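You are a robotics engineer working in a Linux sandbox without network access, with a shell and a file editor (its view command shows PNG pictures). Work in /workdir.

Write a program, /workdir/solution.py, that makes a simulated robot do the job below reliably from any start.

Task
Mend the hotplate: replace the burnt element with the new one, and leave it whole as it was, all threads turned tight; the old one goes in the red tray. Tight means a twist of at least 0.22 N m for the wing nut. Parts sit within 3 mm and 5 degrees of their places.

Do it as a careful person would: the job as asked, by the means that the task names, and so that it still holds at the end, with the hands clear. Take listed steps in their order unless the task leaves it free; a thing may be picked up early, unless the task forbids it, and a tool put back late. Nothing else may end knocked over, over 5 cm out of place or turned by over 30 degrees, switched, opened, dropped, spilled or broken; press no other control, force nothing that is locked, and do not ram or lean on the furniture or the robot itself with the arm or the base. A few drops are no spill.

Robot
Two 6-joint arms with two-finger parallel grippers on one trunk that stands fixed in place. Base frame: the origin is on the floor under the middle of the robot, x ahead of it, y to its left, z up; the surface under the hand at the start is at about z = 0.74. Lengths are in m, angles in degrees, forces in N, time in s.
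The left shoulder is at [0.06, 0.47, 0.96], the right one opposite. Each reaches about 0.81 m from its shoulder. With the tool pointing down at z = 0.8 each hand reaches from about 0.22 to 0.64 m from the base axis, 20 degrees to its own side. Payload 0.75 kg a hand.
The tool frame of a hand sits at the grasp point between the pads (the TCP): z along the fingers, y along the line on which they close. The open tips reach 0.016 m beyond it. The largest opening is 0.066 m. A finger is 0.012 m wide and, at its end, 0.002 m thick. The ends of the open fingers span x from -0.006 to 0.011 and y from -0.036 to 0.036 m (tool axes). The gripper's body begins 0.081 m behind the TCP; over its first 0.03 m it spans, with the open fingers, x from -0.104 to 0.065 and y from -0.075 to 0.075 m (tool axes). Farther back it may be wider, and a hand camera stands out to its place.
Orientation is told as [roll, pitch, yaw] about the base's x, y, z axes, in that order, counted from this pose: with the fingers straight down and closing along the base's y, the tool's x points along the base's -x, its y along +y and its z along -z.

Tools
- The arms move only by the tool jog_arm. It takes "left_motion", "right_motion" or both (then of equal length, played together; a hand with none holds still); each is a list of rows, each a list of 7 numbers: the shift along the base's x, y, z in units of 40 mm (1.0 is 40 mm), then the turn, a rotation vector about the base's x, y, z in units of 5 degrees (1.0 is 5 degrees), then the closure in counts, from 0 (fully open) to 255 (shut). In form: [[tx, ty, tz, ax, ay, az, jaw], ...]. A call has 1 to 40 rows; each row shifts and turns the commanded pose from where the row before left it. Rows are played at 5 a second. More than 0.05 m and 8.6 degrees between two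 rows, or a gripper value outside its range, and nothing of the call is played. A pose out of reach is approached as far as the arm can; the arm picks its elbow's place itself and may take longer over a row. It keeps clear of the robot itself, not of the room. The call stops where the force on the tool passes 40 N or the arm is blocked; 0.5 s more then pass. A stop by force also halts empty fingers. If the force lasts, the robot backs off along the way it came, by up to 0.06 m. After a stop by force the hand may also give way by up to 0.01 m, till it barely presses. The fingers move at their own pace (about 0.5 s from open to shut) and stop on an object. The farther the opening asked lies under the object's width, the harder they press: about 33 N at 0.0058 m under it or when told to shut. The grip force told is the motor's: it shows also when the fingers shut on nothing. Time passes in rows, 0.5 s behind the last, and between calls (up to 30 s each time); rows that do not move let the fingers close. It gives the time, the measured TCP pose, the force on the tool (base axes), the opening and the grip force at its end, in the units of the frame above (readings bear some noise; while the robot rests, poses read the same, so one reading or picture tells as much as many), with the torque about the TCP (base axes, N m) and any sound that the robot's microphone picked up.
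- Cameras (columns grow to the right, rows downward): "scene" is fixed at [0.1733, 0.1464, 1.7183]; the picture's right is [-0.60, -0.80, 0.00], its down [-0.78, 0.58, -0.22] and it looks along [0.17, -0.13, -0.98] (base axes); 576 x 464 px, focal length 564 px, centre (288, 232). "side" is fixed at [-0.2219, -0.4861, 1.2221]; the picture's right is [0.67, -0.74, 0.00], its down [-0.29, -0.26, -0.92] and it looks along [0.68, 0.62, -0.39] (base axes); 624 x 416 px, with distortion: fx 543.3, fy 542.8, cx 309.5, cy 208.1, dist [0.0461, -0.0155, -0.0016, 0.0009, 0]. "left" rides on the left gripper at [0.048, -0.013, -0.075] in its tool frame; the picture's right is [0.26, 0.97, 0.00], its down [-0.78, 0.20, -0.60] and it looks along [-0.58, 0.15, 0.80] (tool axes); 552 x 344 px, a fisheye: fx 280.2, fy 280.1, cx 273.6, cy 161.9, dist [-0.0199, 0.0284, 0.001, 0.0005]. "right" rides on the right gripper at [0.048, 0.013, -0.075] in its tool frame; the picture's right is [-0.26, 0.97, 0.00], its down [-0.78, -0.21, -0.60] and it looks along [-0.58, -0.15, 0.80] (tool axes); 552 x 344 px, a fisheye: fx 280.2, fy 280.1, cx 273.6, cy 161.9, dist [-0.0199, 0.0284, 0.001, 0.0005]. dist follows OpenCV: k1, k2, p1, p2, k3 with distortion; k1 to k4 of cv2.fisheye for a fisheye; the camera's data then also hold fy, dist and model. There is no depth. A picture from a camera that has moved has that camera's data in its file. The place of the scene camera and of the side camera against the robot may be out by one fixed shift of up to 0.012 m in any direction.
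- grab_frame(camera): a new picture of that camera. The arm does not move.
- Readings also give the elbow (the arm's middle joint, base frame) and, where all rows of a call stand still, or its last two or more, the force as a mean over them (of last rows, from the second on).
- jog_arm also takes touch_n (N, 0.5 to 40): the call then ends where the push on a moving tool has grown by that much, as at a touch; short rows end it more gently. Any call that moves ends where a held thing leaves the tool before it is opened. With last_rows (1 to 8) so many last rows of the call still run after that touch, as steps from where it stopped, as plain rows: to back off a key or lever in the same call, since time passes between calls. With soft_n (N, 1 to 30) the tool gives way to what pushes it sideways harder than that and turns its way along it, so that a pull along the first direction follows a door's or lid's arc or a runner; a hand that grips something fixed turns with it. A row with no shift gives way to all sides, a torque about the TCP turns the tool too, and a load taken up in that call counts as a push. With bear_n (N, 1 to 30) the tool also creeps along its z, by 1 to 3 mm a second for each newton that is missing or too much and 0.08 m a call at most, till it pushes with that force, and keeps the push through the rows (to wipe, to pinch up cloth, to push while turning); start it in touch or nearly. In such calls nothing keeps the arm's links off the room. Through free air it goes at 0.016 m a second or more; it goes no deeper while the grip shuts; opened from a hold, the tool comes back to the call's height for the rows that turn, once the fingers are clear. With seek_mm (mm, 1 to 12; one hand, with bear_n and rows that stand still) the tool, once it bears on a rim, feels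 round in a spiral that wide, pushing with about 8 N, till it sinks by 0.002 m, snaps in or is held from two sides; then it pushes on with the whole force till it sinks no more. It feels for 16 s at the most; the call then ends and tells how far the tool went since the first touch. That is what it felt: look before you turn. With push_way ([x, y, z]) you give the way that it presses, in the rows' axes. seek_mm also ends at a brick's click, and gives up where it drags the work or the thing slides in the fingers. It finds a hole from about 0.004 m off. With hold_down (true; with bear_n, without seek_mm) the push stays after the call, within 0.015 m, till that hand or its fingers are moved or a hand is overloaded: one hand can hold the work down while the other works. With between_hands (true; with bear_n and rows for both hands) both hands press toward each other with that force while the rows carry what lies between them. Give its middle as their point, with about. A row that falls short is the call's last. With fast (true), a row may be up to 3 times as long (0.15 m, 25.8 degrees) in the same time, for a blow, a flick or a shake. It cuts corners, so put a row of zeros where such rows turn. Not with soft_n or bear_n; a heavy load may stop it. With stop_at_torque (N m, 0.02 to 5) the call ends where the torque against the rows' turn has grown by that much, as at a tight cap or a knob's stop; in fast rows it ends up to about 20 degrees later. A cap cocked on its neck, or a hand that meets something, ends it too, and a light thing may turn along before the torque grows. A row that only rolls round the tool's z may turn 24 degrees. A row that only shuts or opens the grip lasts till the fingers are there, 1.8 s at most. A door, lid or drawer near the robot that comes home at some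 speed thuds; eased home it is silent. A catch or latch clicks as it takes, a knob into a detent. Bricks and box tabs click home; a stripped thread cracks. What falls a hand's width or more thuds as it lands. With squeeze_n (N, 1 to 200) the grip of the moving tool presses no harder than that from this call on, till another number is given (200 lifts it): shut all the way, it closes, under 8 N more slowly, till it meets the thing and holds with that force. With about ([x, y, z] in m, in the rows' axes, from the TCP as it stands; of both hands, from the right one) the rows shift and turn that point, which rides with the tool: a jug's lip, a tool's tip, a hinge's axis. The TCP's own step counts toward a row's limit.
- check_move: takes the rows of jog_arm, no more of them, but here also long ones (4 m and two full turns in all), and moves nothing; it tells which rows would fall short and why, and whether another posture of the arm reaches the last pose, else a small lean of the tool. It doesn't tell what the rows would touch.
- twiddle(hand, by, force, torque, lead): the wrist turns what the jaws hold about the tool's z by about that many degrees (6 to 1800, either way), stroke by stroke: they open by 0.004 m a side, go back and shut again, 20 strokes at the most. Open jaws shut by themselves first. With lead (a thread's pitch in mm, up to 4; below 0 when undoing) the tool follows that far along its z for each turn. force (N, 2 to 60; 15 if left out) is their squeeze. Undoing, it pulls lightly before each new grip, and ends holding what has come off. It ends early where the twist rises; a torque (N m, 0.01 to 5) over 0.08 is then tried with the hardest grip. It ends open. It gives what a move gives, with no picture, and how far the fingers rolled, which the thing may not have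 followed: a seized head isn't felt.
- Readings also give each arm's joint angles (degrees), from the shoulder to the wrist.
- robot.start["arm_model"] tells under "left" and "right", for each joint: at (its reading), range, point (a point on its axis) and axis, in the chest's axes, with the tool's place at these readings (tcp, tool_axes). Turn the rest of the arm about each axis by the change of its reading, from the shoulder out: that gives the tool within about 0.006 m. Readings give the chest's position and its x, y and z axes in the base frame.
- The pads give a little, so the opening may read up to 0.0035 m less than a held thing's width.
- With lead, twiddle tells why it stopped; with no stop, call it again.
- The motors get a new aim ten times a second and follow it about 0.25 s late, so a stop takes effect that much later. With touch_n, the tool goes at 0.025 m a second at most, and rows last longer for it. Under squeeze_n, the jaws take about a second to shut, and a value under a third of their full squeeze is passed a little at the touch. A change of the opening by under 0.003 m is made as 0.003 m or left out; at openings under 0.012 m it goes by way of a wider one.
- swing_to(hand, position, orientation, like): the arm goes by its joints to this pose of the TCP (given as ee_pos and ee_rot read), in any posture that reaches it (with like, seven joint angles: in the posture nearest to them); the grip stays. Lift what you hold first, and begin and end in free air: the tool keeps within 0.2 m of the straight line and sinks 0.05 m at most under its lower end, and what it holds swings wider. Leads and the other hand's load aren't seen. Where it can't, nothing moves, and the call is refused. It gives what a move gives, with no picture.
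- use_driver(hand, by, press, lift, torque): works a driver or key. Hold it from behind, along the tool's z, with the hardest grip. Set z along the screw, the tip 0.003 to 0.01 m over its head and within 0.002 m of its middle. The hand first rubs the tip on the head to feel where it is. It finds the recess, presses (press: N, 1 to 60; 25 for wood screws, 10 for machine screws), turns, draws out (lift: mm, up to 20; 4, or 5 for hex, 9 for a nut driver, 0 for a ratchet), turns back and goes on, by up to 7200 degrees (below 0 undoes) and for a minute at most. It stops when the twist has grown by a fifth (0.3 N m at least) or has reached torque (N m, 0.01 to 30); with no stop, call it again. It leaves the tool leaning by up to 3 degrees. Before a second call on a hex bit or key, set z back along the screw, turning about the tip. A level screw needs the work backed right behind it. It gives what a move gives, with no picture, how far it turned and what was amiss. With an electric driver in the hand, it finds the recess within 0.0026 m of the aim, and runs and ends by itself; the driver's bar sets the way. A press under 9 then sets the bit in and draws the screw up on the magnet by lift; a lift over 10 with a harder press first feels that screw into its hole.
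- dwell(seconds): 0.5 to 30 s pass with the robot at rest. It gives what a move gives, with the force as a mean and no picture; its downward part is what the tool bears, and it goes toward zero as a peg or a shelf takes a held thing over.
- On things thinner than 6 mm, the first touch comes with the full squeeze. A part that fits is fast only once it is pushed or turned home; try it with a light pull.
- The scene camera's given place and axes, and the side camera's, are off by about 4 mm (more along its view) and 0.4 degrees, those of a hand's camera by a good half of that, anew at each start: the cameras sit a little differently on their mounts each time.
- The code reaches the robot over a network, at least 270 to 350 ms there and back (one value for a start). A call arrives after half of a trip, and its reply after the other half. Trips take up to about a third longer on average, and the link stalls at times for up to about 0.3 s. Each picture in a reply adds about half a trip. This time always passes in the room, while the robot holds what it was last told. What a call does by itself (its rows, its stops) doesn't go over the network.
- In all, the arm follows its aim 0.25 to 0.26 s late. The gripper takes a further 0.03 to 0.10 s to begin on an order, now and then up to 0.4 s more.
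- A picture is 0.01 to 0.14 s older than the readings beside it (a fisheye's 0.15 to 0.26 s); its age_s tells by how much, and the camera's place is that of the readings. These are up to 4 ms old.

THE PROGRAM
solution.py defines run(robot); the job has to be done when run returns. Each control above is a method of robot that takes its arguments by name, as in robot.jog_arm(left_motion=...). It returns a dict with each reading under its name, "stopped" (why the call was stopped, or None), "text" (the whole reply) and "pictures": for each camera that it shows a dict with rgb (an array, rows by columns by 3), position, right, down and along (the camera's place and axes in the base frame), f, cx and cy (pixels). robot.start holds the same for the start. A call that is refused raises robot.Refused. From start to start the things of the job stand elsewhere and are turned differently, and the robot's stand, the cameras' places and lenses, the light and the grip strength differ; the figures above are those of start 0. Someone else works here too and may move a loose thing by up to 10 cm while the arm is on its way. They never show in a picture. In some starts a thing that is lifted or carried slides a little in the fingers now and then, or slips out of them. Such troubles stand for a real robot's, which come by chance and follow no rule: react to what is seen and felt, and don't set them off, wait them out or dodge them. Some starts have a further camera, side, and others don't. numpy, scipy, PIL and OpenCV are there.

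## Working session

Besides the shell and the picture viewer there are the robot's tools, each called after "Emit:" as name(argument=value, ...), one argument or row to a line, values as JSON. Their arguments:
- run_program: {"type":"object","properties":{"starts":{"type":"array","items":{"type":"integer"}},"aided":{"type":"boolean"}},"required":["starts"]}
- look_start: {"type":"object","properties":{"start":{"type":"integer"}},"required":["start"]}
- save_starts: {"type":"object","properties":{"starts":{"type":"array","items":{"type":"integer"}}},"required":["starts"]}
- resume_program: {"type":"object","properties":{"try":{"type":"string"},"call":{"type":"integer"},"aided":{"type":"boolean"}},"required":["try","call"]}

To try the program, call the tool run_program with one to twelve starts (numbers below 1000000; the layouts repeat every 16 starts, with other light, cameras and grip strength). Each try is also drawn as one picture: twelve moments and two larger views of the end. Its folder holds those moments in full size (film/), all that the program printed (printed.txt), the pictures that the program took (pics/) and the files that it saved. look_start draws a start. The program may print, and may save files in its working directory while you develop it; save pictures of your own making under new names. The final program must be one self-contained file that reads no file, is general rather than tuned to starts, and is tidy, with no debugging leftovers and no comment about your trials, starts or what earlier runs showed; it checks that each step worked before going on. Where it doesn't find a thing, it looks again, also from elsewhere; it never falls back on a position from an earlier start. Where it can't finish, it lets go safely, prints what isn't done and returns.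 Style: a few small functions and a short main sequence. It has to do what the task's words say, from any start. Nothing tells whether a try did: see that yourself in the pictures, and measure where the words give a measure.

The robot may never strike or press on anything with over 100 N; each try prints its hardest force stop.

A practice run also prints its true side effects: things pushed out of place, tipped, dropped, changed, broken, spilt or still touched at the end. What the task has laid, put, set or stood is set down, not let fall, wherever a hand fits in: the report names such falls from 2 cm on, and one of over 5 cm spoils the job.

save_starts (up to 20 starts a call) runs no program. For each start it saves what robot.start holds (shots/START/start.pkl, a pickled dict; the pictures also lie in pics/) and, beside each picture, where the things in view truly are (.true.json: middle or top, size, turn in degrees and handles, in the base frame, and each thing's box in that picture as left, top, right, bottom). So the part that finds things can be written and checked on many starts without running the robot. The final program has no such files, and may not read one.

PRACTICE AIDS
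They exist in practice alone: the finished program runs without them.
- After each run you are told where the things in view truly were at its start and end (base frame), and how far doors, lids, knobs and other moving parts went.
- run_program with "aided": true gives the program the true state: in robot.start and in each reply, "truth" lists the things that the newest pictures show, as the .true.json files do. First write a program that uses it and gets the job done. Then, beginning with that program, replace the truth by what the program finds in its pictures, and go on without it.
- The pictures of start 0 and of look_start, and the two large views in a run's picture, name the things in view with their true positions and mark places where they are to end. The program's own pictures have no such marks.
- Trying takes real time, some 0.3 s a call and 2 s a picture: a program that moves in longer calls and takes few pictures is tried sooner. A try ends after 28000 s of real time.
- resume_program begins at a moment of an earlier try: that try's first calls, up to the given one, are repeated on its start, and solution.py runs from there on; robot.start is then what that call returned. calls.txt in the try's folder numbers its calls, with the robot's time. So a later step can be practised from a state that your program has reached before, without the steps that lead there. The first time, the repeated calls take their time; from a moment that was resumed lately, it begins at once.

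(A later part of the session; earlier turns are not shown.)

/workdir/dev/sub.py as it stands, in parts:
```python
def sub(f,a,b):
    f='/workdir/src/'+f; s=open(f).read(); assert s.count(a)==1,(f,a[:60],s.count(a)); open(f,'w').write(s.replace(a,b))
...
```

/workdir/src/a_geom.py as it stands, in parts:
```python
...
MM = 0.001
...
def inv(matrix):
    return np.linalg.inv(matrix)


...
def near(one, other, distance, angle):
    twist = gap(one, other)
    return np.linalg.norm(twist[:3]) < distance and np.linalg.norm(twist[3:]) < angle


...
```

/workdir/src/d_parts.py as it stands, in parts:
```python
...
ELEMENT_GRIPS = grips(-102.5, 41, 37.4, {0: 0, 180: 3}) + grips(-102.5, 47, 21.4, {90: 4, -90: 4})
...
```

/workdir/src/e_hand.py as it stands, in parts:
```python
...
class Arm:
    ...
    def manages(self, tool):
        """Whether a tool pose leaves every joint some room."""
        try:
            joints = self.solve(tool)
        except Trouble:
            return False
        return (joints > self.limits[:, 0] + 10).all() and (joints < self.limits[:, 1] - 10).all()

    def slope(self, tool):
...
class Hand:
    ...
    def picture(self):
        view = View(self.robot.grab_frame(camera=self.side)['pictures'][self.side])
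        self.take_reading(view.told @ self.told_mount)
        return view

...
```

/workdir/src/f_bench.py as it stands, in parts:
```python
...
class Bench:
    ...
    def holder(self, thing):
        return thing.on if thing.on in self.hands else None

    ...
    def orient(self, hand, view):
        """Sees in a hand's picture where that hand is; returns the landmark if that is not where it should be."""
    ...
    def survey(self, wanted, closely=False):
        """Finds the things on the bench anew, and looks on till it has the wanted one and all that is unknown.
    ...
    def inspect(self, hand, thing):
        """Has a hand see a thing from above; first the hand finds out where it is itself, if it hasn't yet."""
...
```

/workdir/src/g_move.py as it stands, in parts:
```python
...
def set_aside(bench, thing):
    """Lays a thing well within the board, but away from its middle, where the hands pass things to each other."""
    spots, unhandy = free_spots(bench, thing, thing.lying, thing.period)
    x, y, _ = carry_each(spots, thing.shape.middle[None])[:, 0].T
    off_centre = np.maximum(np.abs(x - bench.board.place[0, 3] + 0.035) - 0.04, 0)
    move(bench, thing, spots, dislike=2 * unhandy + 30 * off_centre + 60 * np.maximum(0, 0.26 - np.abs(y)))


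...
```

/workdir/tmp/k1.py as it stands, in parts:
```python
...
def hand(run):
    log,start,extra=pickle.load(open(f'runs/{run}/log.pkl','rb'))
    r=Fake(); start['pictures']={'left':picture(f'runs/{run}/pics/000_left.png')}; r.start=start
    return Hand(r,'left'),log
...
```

```bash
cd /workdir && cat src/f_bench.py src/h_job.py
```

```text
# ---------------------------------------------------------------- what is where

IN_HAND = [3 * MM, 0.6 * MM, 3 * MM, 2, 7, 3]  # how far off things may be: along and about their own axes
ON_SEAT = [0.8 * MM, 0.8 * MM, 2 * MM, 1, 1, 10]
STANDING = [8 * MM, 8 * MM, 4 * MM, 0.3, 0.3, 6]
LYING = [8 * MM, 8 * MM, 4 * MM, 5, 5, 8]
SLIDES = [pose((x * MM, 0, z * MM), (0, turn, 0)) for x, z, turn in
          ((0, 0, 0), (0, 0, 12), (0, 0, -12), (0, 6, 0), (5, 0, 0), (-5, 0, 0), (0, 13, 0), (0, 0, 25), (0, 0, -25))]
ASTRAY = sorted(((x * 15 * MM, y * 15 * MM) for x in range(-2, 3) for y in range(-2, 3)), key=np.linalg.norm)


class Bench:
    """The things and the hands, and the ways of seeing where the things are."""

    def __init__(self, robot):
        self.robot, self.hands = robot, (Hand(robot, 'left'), Hand(robot, 'right'))
        self.cameras = [name for name in ('scene', 'side') if name in robot.start['pictures']]
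        self.base, self.tray, self.board = Thing('hotplate', BASE), Thing('tray', TRAY, 180), Thing('board', BOARD)
        self.cover = Thing('cover', COVER, 180, COVER_GRIPS, 24 * MM)
        self.burnt = Thing('burnt element', BURNT, 360, ELEMENT_GRIPS, 12.5 * MM, 30)
        self.new = Thing('new element', NEW, 360, ELEMENT_GRIPS, 12.5 * MM, 28)
        self.nuts = [Thing(f'{side} wing nut', NUT, 180, NUT_GRIPS, 11.5 * MM) for side in ('left', 'right')]
        self.parts = [self.burnt, self.new, self.cover, *self.nuts]
        for part, seat in zip(self.parts, [at()] * 3 + [at(0, y, COVER_TOP) for y in STUD_Y]):
            part.seat = seat
            if part is not self.new:
                part.on, part.local = self.base, seat
        self.dice = np.random.default_rng(0)
        self.leaflet = Thing('leaflet', LEAFLET_ROOM)
        self.leaflet.on, self.leaflet.local = self.board, at()

    def things(self, *but):
        """The things whose places are known."""
        return [thing for thing in (self.board, self.base, self.tray, *self.parts)
                if thing not in but and thing.place is not None]

    def relief(self, margin, *but):
        return Relief([self.leaflet] * (self.board.place is not None) + self.things(*but), margin)

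    def holder(self, thing):
        return thing.on if thing.on in self.hands else None

    def lies_free(self, thing):
        """Whether a thing lies on the bare board, clear of all else."""
        relief = self.relief(0, thing)
        return thing.on is None and relief.read(relief.room, carry(thing.place, thing.shape.sketch)).min() > 3 * MM

    def in_tray(self, thing):
        points = carry(inv(self.tray.place) @ thing.place, thing.shape.sketch)
        return thing.on is None and (np.abs(points) < (0.108, 0.066, 0.06)).all()

    def expected(self, thing):
        """Poses to try for a thing where it should be, each with how far off it may be."""
        if thing is self.board:
            return [(place, STANDING) for place in (self.base.place, self.tray.place @ inv(TRAY_ON_BOARD))]
        if thing.on is self.base:
            turns = (0, 30, -30, 60, -60, 90) if thing in self.nuts else (0,)
            return [(thing.place @ at(yaw=turn), ON_SEAT) for turn in turns]
        if thing.place is None or not thing.grips:
            return [(thing.place, STANDING)] * (thing.place is not None)
        return [(Relief(self.things(thing)).rested(thing.shape, thing.place), LYING), (thing.place, LYING)]

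    def spotted(self, thing, view, camera):
        """Poses to try for a thing anywhere in a picture, each with how far off it may be."""
        ground = Relief(self.things(thing))
        twins = [part for part in self.things(thing) if thing.grips and part.grips is thing.grips]
        for stance in thing.stances * (thing is not self.board):
            for place in search(view, camera, thing.shape, stance, thing.period if stance is thing.lying else 360):
                if thing.place is not None and abs(wrap(yaw_of(place) - yaw_of(thing.place))) > thing.period / 2:
                    place = place @ at(yaw=180)
                if not thing.grips:
                    yield place, STANDING
                    continue
                higher = ground.drawn_up(thing.shape, place, inv(camera)[:3, 3])
                for guess in [place] + [higher] * (not near(higher, place, 12 * MM, 1)):
                    taken = any(np.linalg.norm(gap(guess, twin.place)[:2]) < 15 * MM for twin in twins)
                    if not taken and (inv(self.board.place) @ guess)[0, 3] < 0.16:
                        yield ground.rested(thing.shape, guess), LYING

    def find(self, thing, view, camera, blockers=()):
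        """Looks for a thing that no hand holds; returns whether it was found."""
        def fits(guesses):
            return (Fit(view, [(thing.shape, camera @ place)], others, camera @ place, spread, reaches)
                    for place, spread in guesses for reaches in (NARROW, WIDE))

        others = [*blockers, *seen_by(camera, [other for other in self.things(thing) if other.on is not thing])]
        found = best_fit(fits(self.expected(thing)))
        if not found or found.share < (0.58 if thing.on is self.base else 0.7):
            found = best_fit(fits(self.spotted(thing, view, camera)), 0.9, found)
        if not found or found.merit < 0.42 and thing is not self.board:
            return False
        self.record(thing, inv(camera) @ found.motion @ found.pivot)
        return True

    def record(self, thing, place):
        """Notes a thing's place; a part that is on its seat rides with the hotplate."""
        if not thing.grips:
            return thing.set(at(*place[:2, 3], BOARD_TOP, yaw_of(place)), None)
        off = inv(self.base.place @ thing.seat) @ place
        over_seat, height = np.linalg.norm(off[:2, 3]) < 4 * MM and tilt_of(off) < 30, off[2, 3]
        if thing in self.nuts and over_seat and -6 * MM < height < 15 * MM:
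            if thing.on is self.base:  # the turns made tell a nut's height better than one picture does
                turned = wrap(yaw_of(off) - yaw_of(thing.local), 180)
                counted = thing.local[2, 3] - COVER_TOP + PITCH * turned / 360
                height = np.clip(counted, height - 2 * MM, height + 2 * MM)
            thing.on, thing.local = self.base, thing.seat @ at(z=height, yaw=yaw_of(off))
        else:
            seated = over_seat and height < thing.depth and abs(yaw_of(off)) < 6
            thing.set(place, self.base if seated and thing not in self.nuts else None)

    def find_in_hand(self, hand, view):
        """Sees how the load lies in the fingers."""
        load, pads = hand.load, hand.place @ inv(PAD)
        others = hand.fingers() + seen_by(hand.camera, self.things(load))
        found = best_fit(Fit(view, seen_by(hand.camera @ pads @ slide @ inv(pads), [load]), others,
                             hand.camera @ pads @ slide, IN_HAND, reaches)
                         for slide in SLIDES for reaches in (NARROW, WIDE))
        if found.merit > 0.42:
            load.set(inv(hand.camera) @ found.motion @ found.pivot @ inv(pads) @ load.place, hand)

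    def landmark(self, point):
        return min(self.base, self.tray, key=lambda thing: np.linalg.norm(thing.place[:3, 3] - point))

    def orient(self, hand, view):
        """Sees in a hand's picture where that hand is; returns the landmark if that is not where it should be."""
        mark = self.landmark(hand.place[:3, 3])
        marks = [mark] + [self.cover] * (self.cover.on is mark)
        if not hand.calibrated and not hand.load:
            hand.calibrate(view)
        if not hand.located:
            hand.locate(view, marks, self.things(*marks), ASTRAY)
        if hand.located and hand.load is not self.cover and np.linalg.norm(gap(mark.place, hand.place)[:2]) < 0.24:
            found = hand.locate(view, marks, self.things(*marks))
            return mark if found.count > 150 and found.share < 0.4 else None
        return None

    def look(self, hand, thing=None, onto=None):
        """Takes a picture from a hand, to see where the hand is and then where the thing is."""
        view = hand.picture()
        astray = self.orient(hand, view)
        if not hand.located or astray and astray is onto:
            raise Trouble(f'the {hand.side} camera does not see the {self.landmark(hand.place[:3, 3]).name}')
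        if thing and thing is hand.load:
            self.find_in_hand(hand, view)
        elif thing and not self.find(thing, view, hand.camera, hand.fingers()):
            raise Trouble(f'the {hand.side} camera does not see the {thing.name}')

    def sights(self):
        """Pictures of the bench: from the fixed cameras with the arms out of the way, and then from the hands."""
        self.park(*self.hands)
        for name in self.cameras:
            view = View(self.robot.grab_frame(camera=name)['pictures'][name])
            yield view, inv(view.told), []
        for hand in self.hands:
            for x, share in [] if hand.load else [(0.38, 0.4), (0.38, 0.8), (0.36, 0.0)]:
                point = np.array([x, share * hand.arm.shoulder[1], BOARD_TOP + 0.05])
                self.travel(hand, hand.arm.facing(point, self.vantage()))
                view = hand.picture()
                if self.base.place is not None and self.tray.place is not None:
                    self.orient(hand, view)
                yield view, hand.camera, hand.fingers()

    def survey(self, wanted, closely=False):
        """Finds the things on the bench anew, and looks on till it has the wanted one and all that is unknown.

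        With closely, a wanted thing that lies about counts as found only when a hand's camera has seen it.
        """
        missing = [self.base, self.tray, self.board]
        missing += [part for part in self.parts if part.on is None or part is wanted and not self.holder(part)]
        needed = [thing for thing in missing if thing in (self.base, wanted) or thing.place is None]
        for hand in self.hands:
            hand.located = hand.located and bool(hand.load)
        for view, camera, fingers in self.sights():
            for thing in list(missing):
                ready = thing in (self.base, self.tray) or self.base not in missing and self.tray.place is not None
                too_far = closely and thing is wanted and thing.on is None and not fingers
                if ready and not too_far and self.find(thing, view, camera, fingers):
                    missing.remove(thing)
            needed = [thing for thing in needed if thing in missing]
            if not needed:
                return
        raise Trouble('no camera sees the ' + ' or the '.join(thing.name for thing in needed))

    def vantage(self):
        """The tool frame, seen from a point that its camera is to see well; no two are quite the same."""
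        return at(50 * MM, 0, -140 * MM) @ at(*self.dice.uniform(-12 * MM, 12 * MM, 2))

    def travel(self, hand, goal):
        """Takes a hand, with its load, up, over everything on the way, and down to goal."""
        if goal is not hand.home:
            self.park(*(other for other in self.hands if other is not hand))
        points = gripper_points(float(hand['grip_width']))
        if hand.load:
            points = np.vstack([points, carry(hand.load.local, hand.load.shape.sketch)])
        path = np.array([hand.place] + hand.arm.line(hand.place, goal, 0.01))
        height = np.max(path[:, 2, 3] + self.relief(12 * MM, hand.load).dip(carry_each(path, points)))
        height += (26 if hand.load else 16) * MM
        rise = hand.arm.at_height(hand.place, height)
        if not hand.in_step and rise[2, 3] > hand.place[2, 3]:
            hand.go(rise, pace=0.015)
        hand.get_in_step()
        if height > goal[2, 3]:
            hand.go(rise, hand.arm.at_height(goal, height))
            hand.go(goal, pace=0.012)
        else:
            hand.go(rise, goal)

    def park(self, *hands):
        for hand in hands:
            if not near(hand.place, hand.home, 0.05, 20):
                self.travel(hand, hand.home)

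    def inspect(self, hand, thing):
        """Has a hand see a thing from above; first the hand finds out where it is itself, if it hasn't yet."""
        if not hand.load:
            hand.grip(FULL_WIDTH)
        middle = carry(thing.place, thing.shape.sketch).mean(axis=0)
        if not hand.located:
            mark = raised(self.landmark(middle).place, 0.06)[:3, 3]
            self.travel(hand, hand.arm.facing(mark, at(30 * MM) @ self.vantage()))
            self.look(hand)
        self.travel(hand, hand.arm.facing(middle, self.vantage()))
        self.look(hand, thing)


# ---------------------------------------------------------------- the job

def take_off(bench, part):
    if part in bench.nuts and part.on is bench.base:
        unscrew(bench, part)
    if not bench.lies_free(part):
        set_aside(bench, part)


def in_the_tray(element):
    return np.array([at(0, 0, 4 * MM - BOARD_TOP, yaw) @ at(31 * MM) @ element.lying for yaw in (0, 180)])


def take_out(bench, element):
    """Straight to the tray if the way is easy; else aside, till the other element has made room."""
    leg = plan(bench, element, in_the_tray(element), bench.tray)
    (discard if leg and leg.cost < 13 else take_off)(bench, element)


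def discard(bench, element):
    if not bench.in_tray(element):
        move(bench, element, in_the_tray(element), bench.tray)
    if not bench.in_tray(element):
        raise Trouble(f'the {element.name} does not lie in the tray')


def check_on(bench, element):
    bench.survey(element)
    discard(bench, element)


def put_in(bench, part):
    move(bench, part, part.seat[None], bench.base)
    if part.on is not bench.base or not near(part.local, part.seat, 2.8 * MM, 3):
        raise Trouble(f'the {part.name} does not sit right')


def screw_on(bench, nut):
    if nut.on is not bench.base:
        start = raised(nut.seat, THREAD_TOP - COVER_TOP)
        move(bench, nut, np.array([start @ at(yaw=yaw) for yaw in range(0, 180, 15)]), bench.base)
    screw_down(bench, nut)


def back_off(bench):
    """Opens the hands that hold nothing and lifts them off the work."""
    for hand in bench.hands:
        if not near(hand.place, hand.home, 0.05, 20):
            if not hand.load:
                hand.grip(max(WINGS_CLEAR, float(hand['grip_width'])))
            hand.go(hand.arm.at_height(hand.place, hand.place[2, 3] + 30 * MM), pace=0.008)


def attempt(bench, step, thing, tries=8):
    """Does a step; after trouble it takes a fresh look at the bench and tries again."""
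    for number in range(tries):
        try:
            if number or bench.new.place is None:
                back_off(bench)
                bench.survey(thing, closely=number % 3 == 2)
            step(bench, thing)
            return True
        except Trouble as trouble:
            print(f'Trouble: {trouble}.')
    return False


def finish(bench):
    """Sets down whatever is still held and takes the hands clear."""
    for hand in bench.hands:
        if hand.load:
            attempt(bench, set_aside, hand.load, 2)
    for _ in range(3):
        try:
            back_off(bench)
            return bench.park(*bench.hands)
        except Trouble as trouble:
            print(f'Trouble: {trouble}.')


def job(bench):
    return [*((take_off, part) for part in (*bench.nuts, bench.cover)),
            (take_out, bench.burnt), (put_in, bench.new), (discard, bench.burnt), (put_in, bench.cover),
            *((screw_on, nut) for nut in bench.nuts), (check_on, bench.burnt)]


def run(robot):
    bench = Bench(robot)
    steps = job(bench)
    while steps and attempt(bench, *steps[0]):
        steps.pop(0)
    finish(bench)
    for step, thing in steps:
        print(f'Not done: {step.__name__.replace("_", " ")} the {thing.name}.')
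```

```bash
cd /workdir && cat src/g_move.py
```

```text
# ---------------------------------------------------------------- moving things

SPARE = 18 * MM  # how much wider than a thing the fingers open
FEELS = [(0, 0, 0), (0, 0, 0), (1.5, 1.5, 0), (-1.5, -1.5, 0), (1.5, -1.5, 0), (-1.5, 1.5, 0), (0, 0, 2), (0, 0, -2)]
Leg = namedtuple('Leg', 'hand grip place last cost')


def free_spots(bench, thing, stance, period):
    """The poses in which a thing would lie on the bare board in a stance, and how unhandy each of them is."""
    relief = bench.relief(0, thing)
    spots = np.array([bench.board.place @ at(x, y, -BOARD_TOP, yaw) @ stance
                      for x in np.arange(-0.19, 0.12, 0.02) for y in np.arange(-0.41, 0.42, 0.02)
                      for yaw in range(0, period, 15)])
    room = relief.read(relief.room, carry_each(spots, thing.shape.sketch)).min(axis=1)
    way = np.linalg.norm(carry_each(spots, thing.shape.middle[None])[:, 0] - thing.place[:3, 3], axis=1)
    return spots[room > 10 * MM], ((np.maximum(35 * MM - room, 0) / (15 * MM)) ** 2 + 4 * way)[room > 10 * MM]


def strains(options, places, relief, seated):
    """How awkward each hand and grip is with the thing at each place; infinite if out of reach or blocked."""
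    table = []
    for hand, grip in options:
        tools = places @ grip.tool
        strain = hand.arm.strain(tools) + grip.bother * (4 if seated else 0.5)
        within = np.isfinite(strain)
        dip = relief.dip(carry_each(tools[within], gripper_points(grip.width + SPARE)))
        strain[within] += np.where(dip < 4 * MM, (np.maximum(dip + 2 * MM, 0) / (1.5 * MM)) ** 2, np.inf)
        table.append(strain)
    return np.array(table)


def best_leg(bench, thing, places, dislike, seating, stance):
    """The first leg of the best way for a thing to one of the places: straight there, or lying in a stance between."""
    relief, holder = bench.relief(3 * MM, thing), bench.holder(thing)
    handle = inv(thing.place) @ thing.handle
    options = [(hand, grip) for hand in bench.hands for grip in (SIDE_GRIPS if thing.toppled else thing.grips)]
    sunk = max(0, BOARD_TOP - carry(thing.place, thing.shape.points)[:, 2].min())
    start = strains(options, raised(thing.handle, sunk)[None], relief, thing.on is bench.base)
    for row, (hand, grip) in zip(start, options):
        if holder or np.isfinite(row[0]) and not hand.arm.manages(thing.handle @ grip.tool):
            row[0] = np.inf
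    if holder:
        loose = (max(holder.slide() - 6, 0) / 3) ** 2
        options.append((holder, Grip(inv(thing.local), holder.hold.width, holder.hold.bother + loose)))
        start = np.append(start, [[0]], axis=0)
    end = strains(options, places @ handle, relief, seating) + dislike
    costs, last = start + end, True
    if stance is not None and costs.min(initial=np.inf) > 6:
        spots, unhandy = free_spots(bench, thing, stance, 360 if thing.toppled else thing.period)
        between = strains(options, spots @ handle, relief, False) + unhandy / 2
        relayed = start + between + (between + end.min(axis=1, keepdims=True, initial=np.inf)).min(axis=0) + 2
        if relayed.min(initial=np.inf) < costs.min(initial=np.inf):
            costs, last, places = relayed, False, spots
    for option, place in zip(*np.unravel_index(np.argsort(costs, axis=None)[:500], costs.shape)):
        hand, grip = options[option]
        if np.isfinite(costs[option, place]) and hand.arm.manages(places[place] @ handle @ grip.tool):
            return Leg(hand, grip, places[place], last, costs[option, place])
    return None


def righting_leg(bench, nut):
    """A leg that stands a toppled nut up, or nearly so: let go on the rim of its foot, it drops upright."""
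    spots, unhandy = (values[::7] for values in free_spots(bench, nut, nut.lying, 360))
    leans = np.array([0, 12, -12, 21, -21, 30, -30])
    places = np.vstack([spots @ pose((0, 0, 8 * MM * np.sin(np.radians(abs(lean)))), (0, lean, 0)) for lean in leans])
    stance = raised(inv(nut.handle) @ nut.place, BOARD_TOP) if nut.toppled else None
    leg = best_leg(bench, nut, places, ((leans[:, None] / 9) ** 2 + unhandy).ravel(), False, stance)
    return leg and leg._replace(last=False)


def plan(bench, thing, goals, onto=None, dislike=0.0):
    """The next leg of a thing's way to one of the goals, or None if there is no way."""
    places, stance = (onto.place @ goals, thing.lying) if onto else (goals, None)
    leg = None if thing.toppled else best_leg(bench, thing, places, dislike, onto is bench.base, stance)
    return righting_leg(bench, thing) if thing in bench.nuts and not leg else leg


def take(bench, hand, thing, grip):
    """Grips a thing and lifts it clear; returns whether it lay, and then hangs in the fingers, as planned."""
    planned = thing.handle
    hand.grip(grip.width + SPARE)
    bench.travel(hand, thing.handle @ grip.tool @ at(z=-40 * MM))
    bench.look(hand, thing)
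    if not near(thing.handle, planned, 15 * MM, 12):
        return False
    hand.go(thing.handle @ grip.tool @ at(z=-7 * MM), pace=0.008)
    bench.look(hand, thing)
    if not near(thing.handle @ grip.tool, hand.place, 16 * MM, 12):
        raise Trouble(f'the {thing.name} has moved')
    hand.settle(raised(thing.handle @ grip.tool, 2.5 * MM * thing.toppled), 0.7 * MM)
    if thing.toppled:
        hand.force(raised(hand.place, -8 * MM), 4, wrist=False, step=2 * MM)
        hand.ease()
    if abs(hand.grip(0) - grip.width) > 3 * MM:
        raise Trouble(f'the fingers missed the {thing.name}')
    was_on = thing.on
    thing.set(thing.place, hand)
    hand.load, hand.hold = thing, grip._replace(tool=inv(thing.local))
    if was_on is bench.base and hand.force(raised(hand.place, thing.depth), thing.effort) > 3 * MM:
        hand.ease()
        hand.let_go(was_on)
        raise Trouble(f'the {thing.name} does not come off')
    hand.go(hand.arm.at_height(hand.place, hand.place[2, 3] + 15 * MM), pace=0.006)
    bench.look(hand, thing)
    return hand.slide() < 5


def press_on(bench, hand, place):
    """Feels the load onto its pins or studs and presses it down till it is at place."""
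    thing = hand.load
    for x, y, yaw in FEELS:
        goal = at(x * MM, y * MM) @ place @ inv(thing.local) @ at(yaw=yaw)
        hand.settle(raised(goal, thing.depth + 2.5 * MM))
        entered = hand.force(raised(goal, thing.depth - 4 * MM), 9, wrist=False, step=2 * MM) < 1.5 * MM
        if entered:
            goal[:2, 3] = hand.place[:2, 3]
            hand.force(raised(goal, -3 * MM), thing.effort)
        hand.ease()
        bench.look(hand, thing)
        if entered and thing.place[2, 3] < place[2, 3] + 3 * MM:
            return
        hand.go(raised(place, thing.depth + 7 * MM) @ inv(thing.local), pace=0.006)
        bench.look(hand, thing, bench.base)
    raise Trouble(f'the {thing.name} does not go onto its seat')


def put(bench, hand, place, onto):
    """Sets the load down at a place, or presses it onto its seat there; returns False if it slid on the way."""
    thing, seat, slide = hand.load, onto is bench.base, hand.slide()

    def tool(height=0.0):
        return raised(place, height) @ inv(thing.local)

    bench.travel(hand, hand.arm.at_height(tool(), tool(seat * thing.depth + 24 * MM)[2, 3]))
    bench.look(hand, thing, onto)
    if hand.slide() > slide + 5:
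        return False
    hand.go(tool(seat * thing.depth + 7 * MM), pace=0.006)
    bench.look(hand, thing)
    if seat:
        press_on(bench, hand, place)
    else:
        hand.settle(tool(5 * MM), 1.5 * MM)
        hand.force(tool(-5 * MM), 5)
        hand.ease()
    hand.let_go(None)
    bench.record(thing, place)
    hand.grip(hand.hold.width + SPARE)
    hand.go(hand.arm.at_height(hand.place, hand.place[2, 3] + 35 * MM), pace=0.008)
    bench.look(hand, thing)
    return True


def move(bench, thing, goals, onto=None, dislike=0.0):
    """Brings a thing to one of the goals, which are poses on another thing or in the base frame."""
    def next_leg():
        leg = plan(bench, thing, goals, onto, dislike)
        if not leg:
            raise Trouble(f'no hand can bring the {thing.name} to its place')
        return leg

    for _ in range(9):
        leg = next_leg()
        if not bench.holder(thing):
            if not near(leg.hand.place, thing.handle @ leg.grip.tool, 0.05, 180):
                bench.inspect(leg.hand, thing)
                leg = next_leg()
            if not take(bench, leg.hand, thing, leg.grip):
                continue
        if put(bench, leg.hand, leg.place, onto if leg.last else None) and leg.last:
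            return
    raise Trouble(f'the {thing.name} does not get to its place')


def set_aside(bench, thing):
    """Lays a thing well within the board, but away from its middle, where the hands pass things to each other."""
    spots, unhandy = free_spots(bench, thing, thing.lying, thing.period)
    x, y, _ = carry_each(spots, thing.shape.middle[None])[:, 0].T
    off_centre = np.maximum(np.abs(x - bench.board.place[0, 3] + 0.035) - 0.04, 0)
    move(bench, thing, spots, dislike=2 * unhandy + 30 * off_centre + 60 * np.maximum(0, 0.26 - np.abs(y)))


# ---------------------------------------------------------------- turning nuts

HUB_WIDTH, WINGS_CLEAR = 14.5 * MM, 52 * MM
TIGHT = 0.45  # N m over the wrist's own friction


def around(hand, nut, roll=0.0):
    """The tool pose with the finger tips beside a nut's hub."""
    return hand.arm.facing(carry(nut.place, (0, 0, 11.5 * MM)), PAD) @ at(yaw=-roll)


def reach_for(bench, nut):
    """Brings the nearer hand down around a nut on its stud."""
    hand = min(bench.hands, key=lambda hand: np.linalg.norm(hand.arm.shoulder - nut.place[:3, 3]))
    if not near(hand.place, around(hand, nut), 0.06, 90):
        bench.inspect(hand, nut)
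    hand.grip(WINGS_CLEAR)
    bench.travel(hand, around(hand, nut) @ at(z=-35 * MM))
    bench.look(hand, nut)
    hand.go(around(hand, nut), pace=0.008)
    return hand


def half_turn(bench, hand, nut, sense, pace=22, **options):
    """Grips a nut's hub across its wings and turns it up (1) or down (-1); returns whether that was stopped."""
    bench.look(hand, nut)
    if nut.on is not bench.base:
        raise Trouble(f'the {nut.name} is not on its stud')
    across = yaw_of(nut.place) + 90 - yaw_of(around(hand, nut) @ DOWN)
    start = wrap(across + 45 * sense, 180) - 45 * sense
    angle = 90 * sense - start
    hand.play(hand.rolls(start), rest=0)
    hand.settle(around(hand, nut, start), 0.8 * MM)
    if abs(hand.grip(0) - HUB_WIDTH) > 4 * MM:
        raise Trouble(f'the fingers missed the {nut.name}')
    rise = PITCH * angle / 360
    starting = sense < 0 and nut.local[2, 3] > THREAD_TOP - 1.5 * PITCH
    if hand.play(hand.rolls(angle, pace, rise - 3 * MM * starting), **options):
        return True
    hand.drags.append(abs(hand['moment'][2]))
    nut.local = nut.local @ at(z=min(rise, THREAD_TOP - nut.local[2, 3]), yaw=angle)
    hand.play([WINGS_CLEAR, None, *hand.rolls(-90 * sense)])
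    return False


def unscrew(bench, nut):
    """Turns a nut up to the end of its thread, and half a turn more."""
    hand, off_thread = reach_for(bench, nut), False
    for _ in range(22):
        loose = nut.local[2, 3] > COVER_TOP + 2 * MM
        if half_turn(bench, hand, nut, 1, **({'stop_at_torque': 0.25} if loose else {})):
            hand.grip(WINGS_CLEAR)
            if nut.local[2, 3] < THREAD_TOP - PITCH:
                raise Trouble(f'the {nut.name} does not turn')
            return
        if off_thread:
            return
        off_thread = nut.local[2, 3] > THREAD_TOP - 0.1 * MM


def tighten(hand):
    """Turns on in small steps till the twist is there; returns whether it got there."""
    for _ in range(20):
        if hand.play(hand.rolls(-3)):
            break
        if hand['moment'][2] > TIGHT + max(0.1, np.median(hand.drags)):
            return True
    return False


def screw_down(bench, nut):
    hand = reach_for(bench, nut)
    for _ in range(24):
        if half_turn(bench, hand, nut, -1, 22 if nut.local[2, 3] > COVER_TOP + 2.2 * MM else 8, stop_at_torque=0.2):
            break
    tight = hand['grip_width'] < WINGS_CLEAR / 2 and tighten(hand)
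    nut.local = nut.local @ at(yaw=yaw_of(hand.place @ DOWN) + 90 - yaw_of(nut.place))
    hand.grip(WINGS_CLEAR)
    hand.go(around(hand, nut) @ at(z=-25 * MM), pace=0.008)
    bench.look(hand, nut)
    if not tight or nut.on is not bench.base or nut.local[2, 3] > COVER_TOP + 2 * MM:
        raise Trouble(f'the {nut.name} is not tight on the cover')
```

```bash
cd /workdir && cat dev/findtest.py dev/replay.py dev/surv.py dev/sub.py dev/plans.py; cat dev/trace.py
```

```text
# findtest.py [srcdir]: finds loose parts from scratch in recorded fixed-camera pictures
import os; os.environ['OMP_NUM_THREADS']=os.environ['OPENBLAS_NUM_THREADS']='1'
import sys; sys.path.insert(0,'/workdir/dev')
import lib,glob
SRC=sys.argv[1] if len(sys.argv)>1 else 'src'
def _load(p='*.py'):
    g={}
    for f in sorted(glob.glob(f'/workdir/{SRC}/*.py')): exec(compile(open(f).read(),f,'exec'),g)
    return g
lib.load=_load
exec(open('/workdir/dev/replay.py').read())
cv2.setNumThreads(1)
from multiprocessing import Pool
def cases():
    for d in sorted(glob.glob('runs/018_*')+glob.glob('runs/02[0-9]_*')):
        if not os.path.exists(d+'/log.pkl'): continue
        log,st,_=pickle.load(open(d+'/log.pkl','rb'))
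        if st['t']>0: continue
        grabs=[i for i,l in enumerate(log) if l[0]=='grab_frame']
        pics=sorted((p for p in glob.glob(f'{d}/pics/*.png') if not os.path.basename(p).startswith('000')),key=lambda p:int(os.path.basename(p).split('_')[0]))
        pics=pics[len(pics)-len(grabs):]
        sc=[(p,log[i][2].get('truth'),i+1) for p,i in zip(pics,grabs) if log[i][1]['camera']=='scene' and 'truth' in log[i][2]]
        last=None
        for p,t,i in sc:
            key=[(x['name'],np.round(x.get('centre',0),2).tolist()) for x in t]
            if key!=last and (last is not None or '018' not in d): yield p,t,i
            last=key
S0=pickle.load(open('shots/2/start.pkl','rb'))
def one(c):
    p,truth,i=c; r=R(); r.start=S0; b=Bench(r); v=View(picture(p)); cam=inv(v.told); out=[]
    T={}
    for t in truth: T.setdefault(t['name'],[]).append(t)
    cc=next((T[k][0]['centre'] for k in ('hotplate',) if k in T),None)
    for x in b.parts: x.on=x.local=None
    if not (b.find(b.base,v,cam) and b.find(b.tray,v,cam) and b.find(b.board,v,cam)): return [(p,'base','MISS','')]
    bc=T['repair board'][0]['centre'] if 'repair board' in T else None
    if bc is None: return []
    shift=b.base.place[:2,3]-(bc[0]+.04,bc[1])
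    if np.linalg.norm(shift)>.03: return [(p,'base','WRONG','')]
    tr={b.new:T.get('new element',[None])[0],b.burnt:T.get('burnt element',[None])[0],b.cover:T.get('plate cover',[None])[0]}
    for n,t in zip(b.nuts,T.get('wing nut',[])+[None]*2): tr[n]=t
    def place(x,t):
        off={NEW:(.031,0,-.036),BURNT:(.031,0,-.036),COVER:(0,0,-.056),NUT:(0,0,-.011)}[x.shape]
        return at(*(np.array(t['centre'])+(*shift,0)),t['yaw']+90)@at(*off)
    for x,t in tr.items():
        if t: x.set(place(x,t),None)
    for x,t in tr.items():
        if t and np.linalg.norm(np.array(t['centre'][:2])+shift-b.base.place[:2,3])<.075 or t and t['centre'][2]>.81: continue
        if not t and x is not b.nuts[1]: continue
        keep=x.local; x.on=x.local=None
        ok=b.find(x,v,cam)
        if not t: res='FALSE' if ok else 'ok-'
        elif not ok: res='MISS' if v.inside(v.project(carry(cam,carry(keep,x.shape.sketch)))).all() else 'ok-'
        else:
            e=np.linalg.norm(carry(x.place,x.shape.middle)[:2]-carry(keep,x.shape.middle)[:2]); ey=abs(wrap(yaw_of(x.place)-yaw_of(keep),x.period))
            res='ok' if e<.022 and (ey<15 or t['tilt']>40 or x is b.cover) else 'WRONG'
        out.append((p,x.name,res,pp(inv(b.base.place)@x.place) if ok else '',i)); x.on,x.local=None,keep
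    return out
if __name__=='__main__':
    C=list(cases()); print(len(C),'pictures')
    with Pool(os.cpu_count()) as P: res=[x for o in P.map(one,C,1) for x in o]
    from collections import Counter
    print(sorted(Counter((x[1][-7:],x[2]) for x in res).items()))
    for x in [x for x in res if not x[2].startswith('ok')][:16]: print(*x)
import sys,re; sys.path.insert(0,'/workdir/dev')
from lib import *
import cv2, numpy as np, json, pickle, glob
g=load('*.py'); exec(open('/workdir/dev/log.py').read(),g); del g['print']; globals().update({k:v for k,v in g.items() if k!='__builtins__'})
class R: pass
def replay(run,ck,call):
    """bench of checkpoint ck, and the picture of that call"""
    r=R(); bench,_=restore(r,f'{run}/ck_{ck}.pkl')
    log,st,_=pickle.load(open(f'{run}/log.pkl','rb')); r.start=st
    first=int(re.search(r'at call (\d+)',open(f'{run}/trace.txt').read()).group(1))
    grabs=[i+1+first for i,l in enumerate(log) if l[0]=='grab_frame']
    pics=sorted((p for p in glob.glob(f'{run}/pics/*.png') if not os.path.basename(p).startswith('000')),key=lambda p:int(os.path.basename(p).split('_')[0]))
    path=pics[len(pics)-len(grabs)+grabs.index(call)]; cam=log[call-1-first][1]['camera']; assert cam in path,(cam,path)
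    v=View(picture(path)); h=next((h for h in bench.hands if h.side==cam),None)
    if h:
        h.reply=next(l[2] for l in log[:call-first][::-1] if l[0]!='grab_frame'); h.take_reading(v.told@h.told_mount)
    return bench,h,v,log[call-1-first][2]
exec(open('/workdir/dev/replay.py').read())
import time
for s in sorted(int(os.path.basename(d)) for d in glob.glob('shots/*')):
    r=R(); r.start=pickle.load(open(f'shots/{s}/start.pkl','rb')); b=Bench(r)
    T={t['name']:t for t in json.load(open(f'shots/{s}/pics/000_scene.true.json'))['things']}
    used=[]
    def sights():
        for cam in b.cameras:
            v=View(r.start['pictures'][cam]); used.append(cam); yield v,inv(v.told),[]
    b.sights=sights; t=time.time()
    try: b.survey(b.nuts[0]); msg=''
    except Trouble as e: msg=str(e)
    c=T['repair board']['centre']; n=T.get('new element'); out=''
    if b.base.place is not None: out+='base '+f1(gap(b.base.place,at(c[0]+.04,c[1],.752))[[0,1,5]]*(1000,1000,1))
    if b.new.place is not None and n:
        mid=carry(b.new.place,(-.031,0,.035)); out+=f" new {f1((mid[:2]-n['centre'][:2])*1000)} yaw {wrap(yaw_of(b.new.place)-n['yaw']-90):.0f} tilt {tilt_of(b.new.place):.0f}/{n['tilt']}"
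    print(s,used,out,msg,f'{time.time()-t:.1f}s')
def sub(f,a,b):
    f='/workdir/src/'+f; s=open(f).read(); assert s.count(a)==1,(f,a[:60],s.count(a)); open(f,'w').write(s.replace(a,b))
def between(f,a,b,new):
    """replace from a up to (not including) b"""
    f='/workdir/src/'+f; s=open(f).read(); assert s.count(a)==1,(f,a,s.count(a)); i=s.index(a); j=s.index(b,i+1) if b else len(s); open(f,'w').write(s[:i]+new+s[j:])
import sys,time; sys.path.insert(0,'/workdir/dev')
from lib import *
import cv2, numpy as np, json, pickle
g=load('*.py'); exec(open('dev/log.py').read(),g); del g['print']; globals().update(g)
class R: pass
for s in range(16):
    r=R(); r.start=pickle.load(open(f'shots/{s}/start.pkl','rb'))
    T={t['name']:t for t in json.load(open(f'shots/{s}/pics/000_scene.true.json'))['things']}
    b=Bench(r); c=T['repair board']['centre']; H=at(c[0]+.04,c[1],.752)
    b.base.set(H,None); b.board.set(H,None); b.tray.set(H@TRAY_ON_BOARD,None)
    n=T['new element']; p=at(*n['centre'][:2],.8,n['yaw']+90)@at(.031)
    b.new.set(b.relief(0,b.new).rested(NEW,p),None); print('layout',s,H[:2,3],'new',pp(inv(H)@b.new.place),'tilt',round(tilt_of(b.new.place)),n['tilt'])
    def fake(bench,thing,goals,onto=None,dislike=0.):
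        for k in range(4):
            t=time.time(); leg=plan(bench,thing,goals,onto,dislike)
            if not leg: raise Trouble('no plan '+thing.name)
            print(f'   {thing.name[:9]} {leg.hand.side} w{leg.grip.width*1000:.0f} b{leg.grip.bother:.1f} {pp(inv(H)@thing.place@leg.grip.tool)} -> {pp(inv(H)@leg.place@leg.grip.tool)} cost {leg.cost:.1f}')
            bench.record(thing,leg.place)
            if leg.last: return
    g['move']=fake; g['screw_down']=lambda b,n:None
    def uns(b,n): n.local=raised(n.seat,.0077)@at(yaw=yaw_of(min(b.hands,key=lambda h:np.linalg.norm(h.arm.shoulder-n.place[:3,3])).arm.facing(n.place[:3,3],PAD)@DOWN))
    g['unscrew']=uns
    for step,th in job(b)[:-1]:
        try: step(b,th)
        except Trouble as e: print('   TROUBLE',e)


# ---- development only: trace
import time as _time
_T0=_time.time()
def _wrap(owner, name, after, before=None):
    f = owner[name] if isinstance(owner, dict) else getattr(owner, name)
    def g(*a, **k):
        st = before(*a) if before else None
        r = f(*a, **k); after(st, r, *a, **(k if name in ("play", "go") else {})); return r
    g.__name__ = name
    if isinstance(owner, dict): owner[name] = g
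    else: setattr(owner, name, g)
_B = [None]; _FITS = []
def _H():
    b = _B[0]; return b.base.place if b and b.base.place is not None else np.eye(4)
def _tr(name):
    r = getattr(_B[0].robot, 'last', {}); key = {'cover': 'plate cover', 'tray': 'red tray', 'board': 'repair board'}.get(name, 'wing nut' if 'nut' in name else name)
    return ' TRUE ' + str([(t.get('centre'), t['yaw'], t.get('tilt')) for t in r.get('truth', []) if t['name'] == key]) if 'truth' in r else ''
def _bf(fits, good=0.7, best=None, _f=best_fit):
    n = [0]
    def count():
        for x in fits: n[0] += 1; yield x
    r = _f(count(), good, best); _FITS.append(f'{r.share:.2f}/{r.count}/n{n[0]}' if r else 'none'); return r
best_fit = _bf
def _d(a, b): return f1(gap(a, b) * ([1000] * 3 + [1] * 3)) if b is not None else '-'
def _n(): r = _B[0].robot; return r.base + len(r.log)
_wrap(Hand, 'locate', lambda st, r, h, v, marks, *a: print(f'     #{_n()} loc {h.side} {marks[0].name} {_FITS[-1]} d {_d(h.place, st)}'), lambda h, *a: h.place)
_wrap(Hand, 'calibrate', lambda st, r, h, v: print('     calibrated', h.side, h.calibrated, _d(h.mount, h.told_mount)))
_wrap(Bench, 'find', lambda st, r, b, t, *a: print(f'     #{_n()} find {t.name} {r} {_FITS[-1]} d {_d(t.place, st) if r else ""} at {pp(inv(_H()) @ t.place) if r and t is not b.base else pp(t.place) if r else ""} on {getattr(t.on, "name", None)}{_tr(t.name)}'), lambda b, t, *a: t.place)
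_wrap(Bench, 'find_in_hand', lambda st, r, b, h, v: print(f'     #{_n()} held {h.load.name} slide {h.slide():.1f} {_FITS[-1]} off {_d(inv(PAD @ inv(PAD)) @ PAD @ h.load.local @ h.hold.tool @ inv(PAD), at())} at {pp(inv(_H()) @ h.load.place)}{_tr(h.load.name)}'))
_wrap(Hand, 'settle', lambda st, r, h, goal, *a: show(h, f'settled {len(h.robot.log) - st} miss {_d(goal, h.place)}', _H()), lambda h, *a: len(h.robot.log))
_wrap(Hand, 'force', lambda st, r, h, *a: show(h, f'forced {len(h.robot.log) - st} left {r * 1000:.1f}', _H()), lambda h, *a: len(h.robot.log))
_wrap(Hand, 'go', lambda st, r, h, *a, **k: show(h, f'{h.side} go miss {_d(a[-1], h.place)}', _H()))
_wrap(Hand, 'grip', lambda st, r, h, w: show(h, 'gripped', _H()) if not w else None)
_wrap(Hand, 'play', lambda st, r, h, *a, **k: (show(h, 'stroke' if k.get('stop_at_torque') else 'STOP', _H()), extra(h.reply) if r else 0) if r or k.get('stop_at_torque') else None)
_wrap(globals(), 'tighten', lambda st, r, h: show(h, f'tightened {r} in {len(h.robot.log) - st}', _H()), lambda h: len(h.robot.log))
_wrap(globals(), 'plan', lambda st, r, b, t, *a: print(f'  plan {t.name} {r.hand.side} w{r.grip.width * 1000:.0f} cost {r.cost:.1f} from {pp(inv(_H()) @ t.handle @ r.grip.tool)} to {pp(inv(_H()) @ r.place @ inv(t.place) @ t.handle @ r.grip.tool)} last {r.last} {_time.process_time() - st:.1f}s') if r else print('  no plan'), lambda *a: _time.process_time())
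def _att(bench, step, thing, *a, _f=attempt):
    if not a: checkpoint(bench.robot, f'{len(_STEPS)}', (bench, len(_STEPS))); _STEPS.append(0)
    print(f'== {step.__name__} {thing.name}  real {_time.time() - _T0:.0f}s cpu {_time.process_time():.0f}s'); return _f(bench, step, thing, *a)
attempt = _att; _STEPS = []
RESUME = None; UPTO = None
def run(robot, _run=run):
    robot = Logged(robot)
    global Bench, job
    B, J = Bench, job
    first = 0
    if RESUME and robot.start['t'] > 0:
        _B[0], first = restore(robot, RESUME); _STEPS.extend([0] * first)
        b = _B[0]
        if not hasattr(b, 'dice'): b.dice = np.random.default_rng(0)
        for t in (b.base, b.tray, b.board, b.leaflet, *b.parts):
            n = Thing(t.name, t.shape); t.stances, t.lying = n.stances, n.lying
    else: _B[0] = B(robot)
    job = lambda b: J(b)[first:UPTO]
    try:
        b = _B[0]; steps = job(b)
        while steps and attempt(b, *steps[0]): steps.pop(0)
        finish(b); print('LEFT UNDONE', [(s.__name__, t.name) for s, t in steps], f'real {_time.time() - _T0:.0f}s cpu {_time.process_time():.0f}s')
    finally: robot.save()
```

```bash
cd /workdir && cat > /tmp/e1.py <<'EOF'
import sys; sys.path.insert(0,'/workdir/dev')
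from sub import *
sub('e_hand.py',"""        return (joints > self.limits[:, 0] + 10).all() and (joints < self.limits[:, 1] - 10).all()
""","""        return (np.minimum(joints - self.limits[:, 0], self.limits[:, 1] - joints) > (10, 3, 10, 10, 10, 10)).all()
""")
sub('f_bench.py',"NEW, 360, ELEMENT_GRIPS, 12.5 * MM, 28)","NEW, 360, ELEMENT_GRIPS, 12.5 * MM, 25)")
sub('f_bench.py',"""        self.record(thing, inv(camera) @ found.motion @ found.pivot)
        return True

    def record(self, thing, place):
        \"\"\"Notes a thing's place; a part that is on its seat rides with the hotplate.\"\"\"
""","""        seen = found.motion @ found.pivot
        self.record(thing, inv(camera) @ seen, MM + 0.01 * np.linalg.norm(seen[:3, 3]))
        return True

    def record(self, thing, place, doubt=0.0):
        \"\"\"Notes a thing's place, whose height is in some doubt; a part that is on its seat rides with the hotplate.\"\"\"
""")
sub('f_bench.py',"np.clip(counted, height - 2 * MM, height + 2 * MM)","np.clip(counted, height - doubt, height + doubt)")
sub('f_bench.py',"if hand.located and hand.load is not self.cover and np.linalg","if hand.located and np.linalg")
sub('f_bench.py',"""        \"\"\"Takes a picture from a hand, to see where the hand is and then where the thing is.\"\"\"
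        view = hand.picture()
        astray = self.orient(hand, view)
""","""        \"\"\"Takes a picture from a hand, to see where the hand is and then where the thing is.

        The cover hides the hotplate, so a hand that deals with it keeps to what it has seen of the hotplate before.
        \"\"\"
        view = hand.picture()
        blind = thing is self.cover and thing.on is not self.base and hand.located
        astray = None if blind else self.orient(hand, view)
""")
sub('g_move.py',"""        if not bench.holder(thing):
            if not near(""","""        if not bench.holder(thing):
            if thing is bench.cover and onto is bench.base and leg.last:
                bench.inspect(leg.hand, onto)
            if not near(""")
sub('h_job.py',"""                bench.survey(thing, closely=number % 3 == 2)
""","""                bench.survey(thing, closely=number % 3 == 2)
            if number in (2, 5) and bench.holder(thing):
                set_aside(bench, thing)
""")
EOF
python3 /tmp/e1.py; cat dev/v.sh; grep -n -i "trouble" runs/021_start29/trace.txt runs/021_start27/trace.txt | cut -c1-200
```

```text
#!/bin/bash
# v.sh RUNDIR [from-regex] : compact log
sed -n "/${2:-.}/,\$p" $1/trace.txt | sed 's/ M [-0-9. ]* w / w /; s/| lean/|/g; s/ yaw / y/g; s/ q6 .*[0-9] *$//' | { [ -n "$T" ] && cat || sed 's/ TRUE.*//'; } | cut -c1-${W:-175}
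runs/021_start29/trace.txt:26:Trouble: no hand can bring the left wing nut to its place.
runs/021_start29/trace.txt:57:Trouble: the left wing nut does not come off.
runs/021_start29/trace.txt:135:Trouble: the left wing nut does not come off.
runs/021_start29/trace.txt:173:Trouble: the left wing nut does not come off.
runs/021_start29/trace.txt:405:Trouble: the right camera does not see the new element.
runs/021_start27/trace.txt:295:Trouble: the new element slipped out of the fingers.
runs/021_start27/trace.txt:329:Trouble: no hand can bring the new element to its place.
runs/021_start27/trace.txt:360:Trouble: the right camera does not see the new element.
runs/021_start27/trace.txt:448:Trouble: no hand can bring the left wing nut to its place.
runs/021_start27/trace.txt:458:Trouble: no hand can bring the left wing nut to its place.
```

```bash
cd /workdir && W=190 T=1 dev/v.sh runs/021_start29 | sed -n '1,60p' | grep -v " go miss" | cut -c1-230
```

```text
== checkpoint 0 at call 0
== take_off left wing nut  real 0s cpu 1s
     #9 find hotplate True 0.84/585/n8 d - at (390.3 66.1 752.0 | 0.0 0.0 y0.1) on None TRUE [([0.37, 0.08, 0.783], -90.0, 0)]
     #9 find tray True 0.86/450/n8 d - at (-16.1 -366.2 0.0 | 0.0 0.0 y0.1) on None TRUE [([0.37, -0.287, 0.767], -90.0, 0)]
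     #9 find board True 0.77/298/n1 d - at (-0.4 3.2 0.0 | 0.0 0.0 y-0.1) on None TRUE [([0.35, 0.08, 0.754], -90.0, 0)]
     #9 find new element True 0.66/789/n8 d - at (30.0 -218.4 -10.5 | 0.5 0.9 y0.2) on None TRUE [([0.389, -0.14, 0.774], -90.0, 0)]
     #9 find left wing nut True 0.74/149/n34 d -97.5 6.1 -23.6 107.5 -28.9 -104.3 at (-97.4 74.2 19.4 | 57.1 4.5 y95.0) on None TRUE [([0.39, 0.148, 0.806], -90.0, 0), ([0.39, 0.012, 0.806],
  plan left wing nut left w36 cost 28.3 from (-118.3 72.5 21.8 | -29.4 -2.3 y-175.5) to (-28.3 131.2 22.6 | 18.5 39.6 y-101.4) last False 0.9s
     calibrated left True -1.0 0.5 -4.3 -0.1 -0.1 -0.0
     #12 loc left hotplate 0.82/587/n2 d 0.4 -18.2 -2.3 -0.4 -2.3 -2.8
     #12 loc left hotplate 0.86/556/n1 d -0.8 -0.0 0.1 0.0 -0.0 -0.0
     #14 loc left hotplate 0.87/564/n1 d -1.9 -0.9 0.1 -0.0 -0.0 -0.0
     #14 find left wing nut True 0.86/107/n52 d 85.7 -2.4 35.3 5.5 73.1 143.0 at (-11.7 71.7 54.8 | 54.9 -16.3 y-102.5) on None TRUE [([0.39, 0.148, 0.806], -90.0, 0), ([0.39, 0.012, 0.806],
  plan left wing nut left w36 cost 25.5 from (6.9 66.2 62.0 | 23.2 -6.9 y-16.5) to (31.3 171.3 23.4 | -30.9 -25.2 y26.2) last False 0.9s
     #18 loc left hotplate 0.93/242/n1 d 1.7 1.3 1.9 -0.6 0.3 -0.0
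     #18 find left wing nut True 0.61/138/n48 d 13.1 -5.1 10.5 30.1 97.4 -1.9 at (1.4 66.6 65.3 | 10.2 -2.8 y0.4) on None TRUE [([0.39, 0.148, 0.806], -90.0, 0), ([0.39, 0.012, 0.806], -90.0
  no plan
Trouble: no hand can bring the left wing nut to its place.
     #22 find hotplate True 0.82/574/n1 d -0.0 0.0 0.0 0.0 0.0 0.0 at (390.2 66.2 752.0 | 0.0 0.0 y0.1) on None TRUE [([0.37, 0.08, 0.783], -90.0, 0)]
     #22 find tray True 0.87/448/n1 d -0.0 -0.1 0.0 0.0 0.0 -0.0 at (-16.2 -366.4 0.0 | 0.0 0.0 y0.1) on None TRUE [([0.37, -0.287, 0.767], -90.0, 0)]
     #22 find board True 0.87/238/n1 d -0.1 -0.1 0.0 0.0 0.0 0.0 at (-0.5 3.0 0.0 | 0.0 0.0 y-0.1) on None TRUE [([0.35, 0.08, 0.754], -90.0, 0)]
     #22 find new element True 0.68/788/n4 d -0.0 0.2 0.0 0.3 0.1 0.0 at (29.9 -218.2 -10.5 | 0.6 0.6 y0.2) on None TRUE [([0.389, -0.14, 0.774], -90.0, 0)]
     #22 find left wing nut True 0.73/149/n34 d -98.9 7.4 -45.9 -33.8 76.2 -18.3 at (-97.5 74.2 19.4 | 57.1 4.5 y-85.1) on None TRUE [([0.39, 0.148, 0.806], -90.0, 0), ([0.39, 0.012, 0.806],
  plan left wing nut left w36 cost 28.8 from (-118.4 72.5 21.9 | -29.4 -2.3 y-175.5) to (12.1 171.7 22.6 | 7.3 43.0 y-86.1) last False 0.8s
     #25 loc left hotplate 0.84/582/n1 d -0.2 -0.5 -0.6 0.0 -0.2 0.1
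     #25 loc left hotplate 0.85/580/n1 d -0.2 -0.1 -0.1 0.0 -0.0 0.0
     #27 loc left hotplate 0.87/608/n1 d -0.1 0.7 0.3 0.1 0.0 -0.1
     #27 find left wing nut True 0.87/133/n58 d 86.9 -0.3 33.1 0.5 79.0 128.1 at (-10.5 73.8 52.4 | 51.5 -22.8 y86.7) on None TRUE [([0.39, 0.148, 0.806], -90.0, 0), ([0.39, 0.012, 0.806], -
  plan left wing nut left w36 cost 22.0 from (7.0 66.0 59.9 | 22.2 -9.8 y-23.8) to (91.0 191.5 22.1 | -27.6 -28.5 y35.5) last False 0.8s
     #31 loc left hotplate 0.92/254/n1 d 0.7 0.0 0.6 -0.2 0.2 -0.1
     #31 find left wing nut True 0.75/141/n64 d 10.6 -5.8 0.3 1.2 -81.6 40.8 at (0.0 68.0 52.7 | 0.0 0.0 y179.3) on hotplate TRUE [([0.39, 0.148, 0.806], -90.0, 0), ([0.39, 0.012, 0.806], -9
  plan left wing nut left w37 cost 1.2 from (-0.0 68.0 74.7 | -0.0 0.0 y-0.7) to (-70.3 193.1 22.0 | -0.0 0.0 y-30.1) last True 0.9s
     #35 loc left hotplate 0.91/241/n1 d -1.0 -0.4 0.0 0.1 0.0 0.1
     #35 find left wing nut True 0.96/135/n1 d 0.0 0.0 -5.2 0.0 0.0 0.4 at (0.0 68.0 47.5 | 0.0 0.0 y179.7) on hotplate TRUE [([0.39, 0.148, 0.806], -90.0, 0), ([0.39, 0.012, 0.806], -90.0, 
     #37 loc left hotplate 0.90/189/n1 d -0.1 -0.0 -0.2 0.1 -0.0 0.3
     #37 find left wing nut True 0.88/128/n1 d 0.0 0.0 -1.8 0.0 0.0 0.3 at (0.0 68.0 45.7 | 0.0 0.0 y-179.9) on hotplate TRUE [([0.39, 0.148, 0.806], -90.0, 0), ([0.39, 0.012, 0.806], -90.0,
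[104.7 #40] settled 3 miss -0.4 -0.3 1.1 -0.0 -0.3 0.2 (0.4 68.3 66.6 | 0.3 -0.0 y-0.1) F 7.2 -6.2 -4.1 w 54.0
[106.8 #41] gripped (-0.1 68.0 66.8 | 0.2 -0.0 y0.0) F 2.7 -2.8 -5.6 w 36.9
[114.4 #46] forced 5 left 9.9 (-0.5 67.9 68.4 | 0.3 -0.2 y-0.1) F 6.0 -6.4 -15.3 w 36.9
Trouble: the left wing nut does not come off.
     #51 find hotplate True 0.84/585/n1 d -0.0 0.1 0.0 0.0 0.0 -0.0 at (390.2 66.2 752.0 | 0.0 0.0 y0.1) on None TRUE [([0.37, 0.08, 0.783], -90.0, 0)]
```

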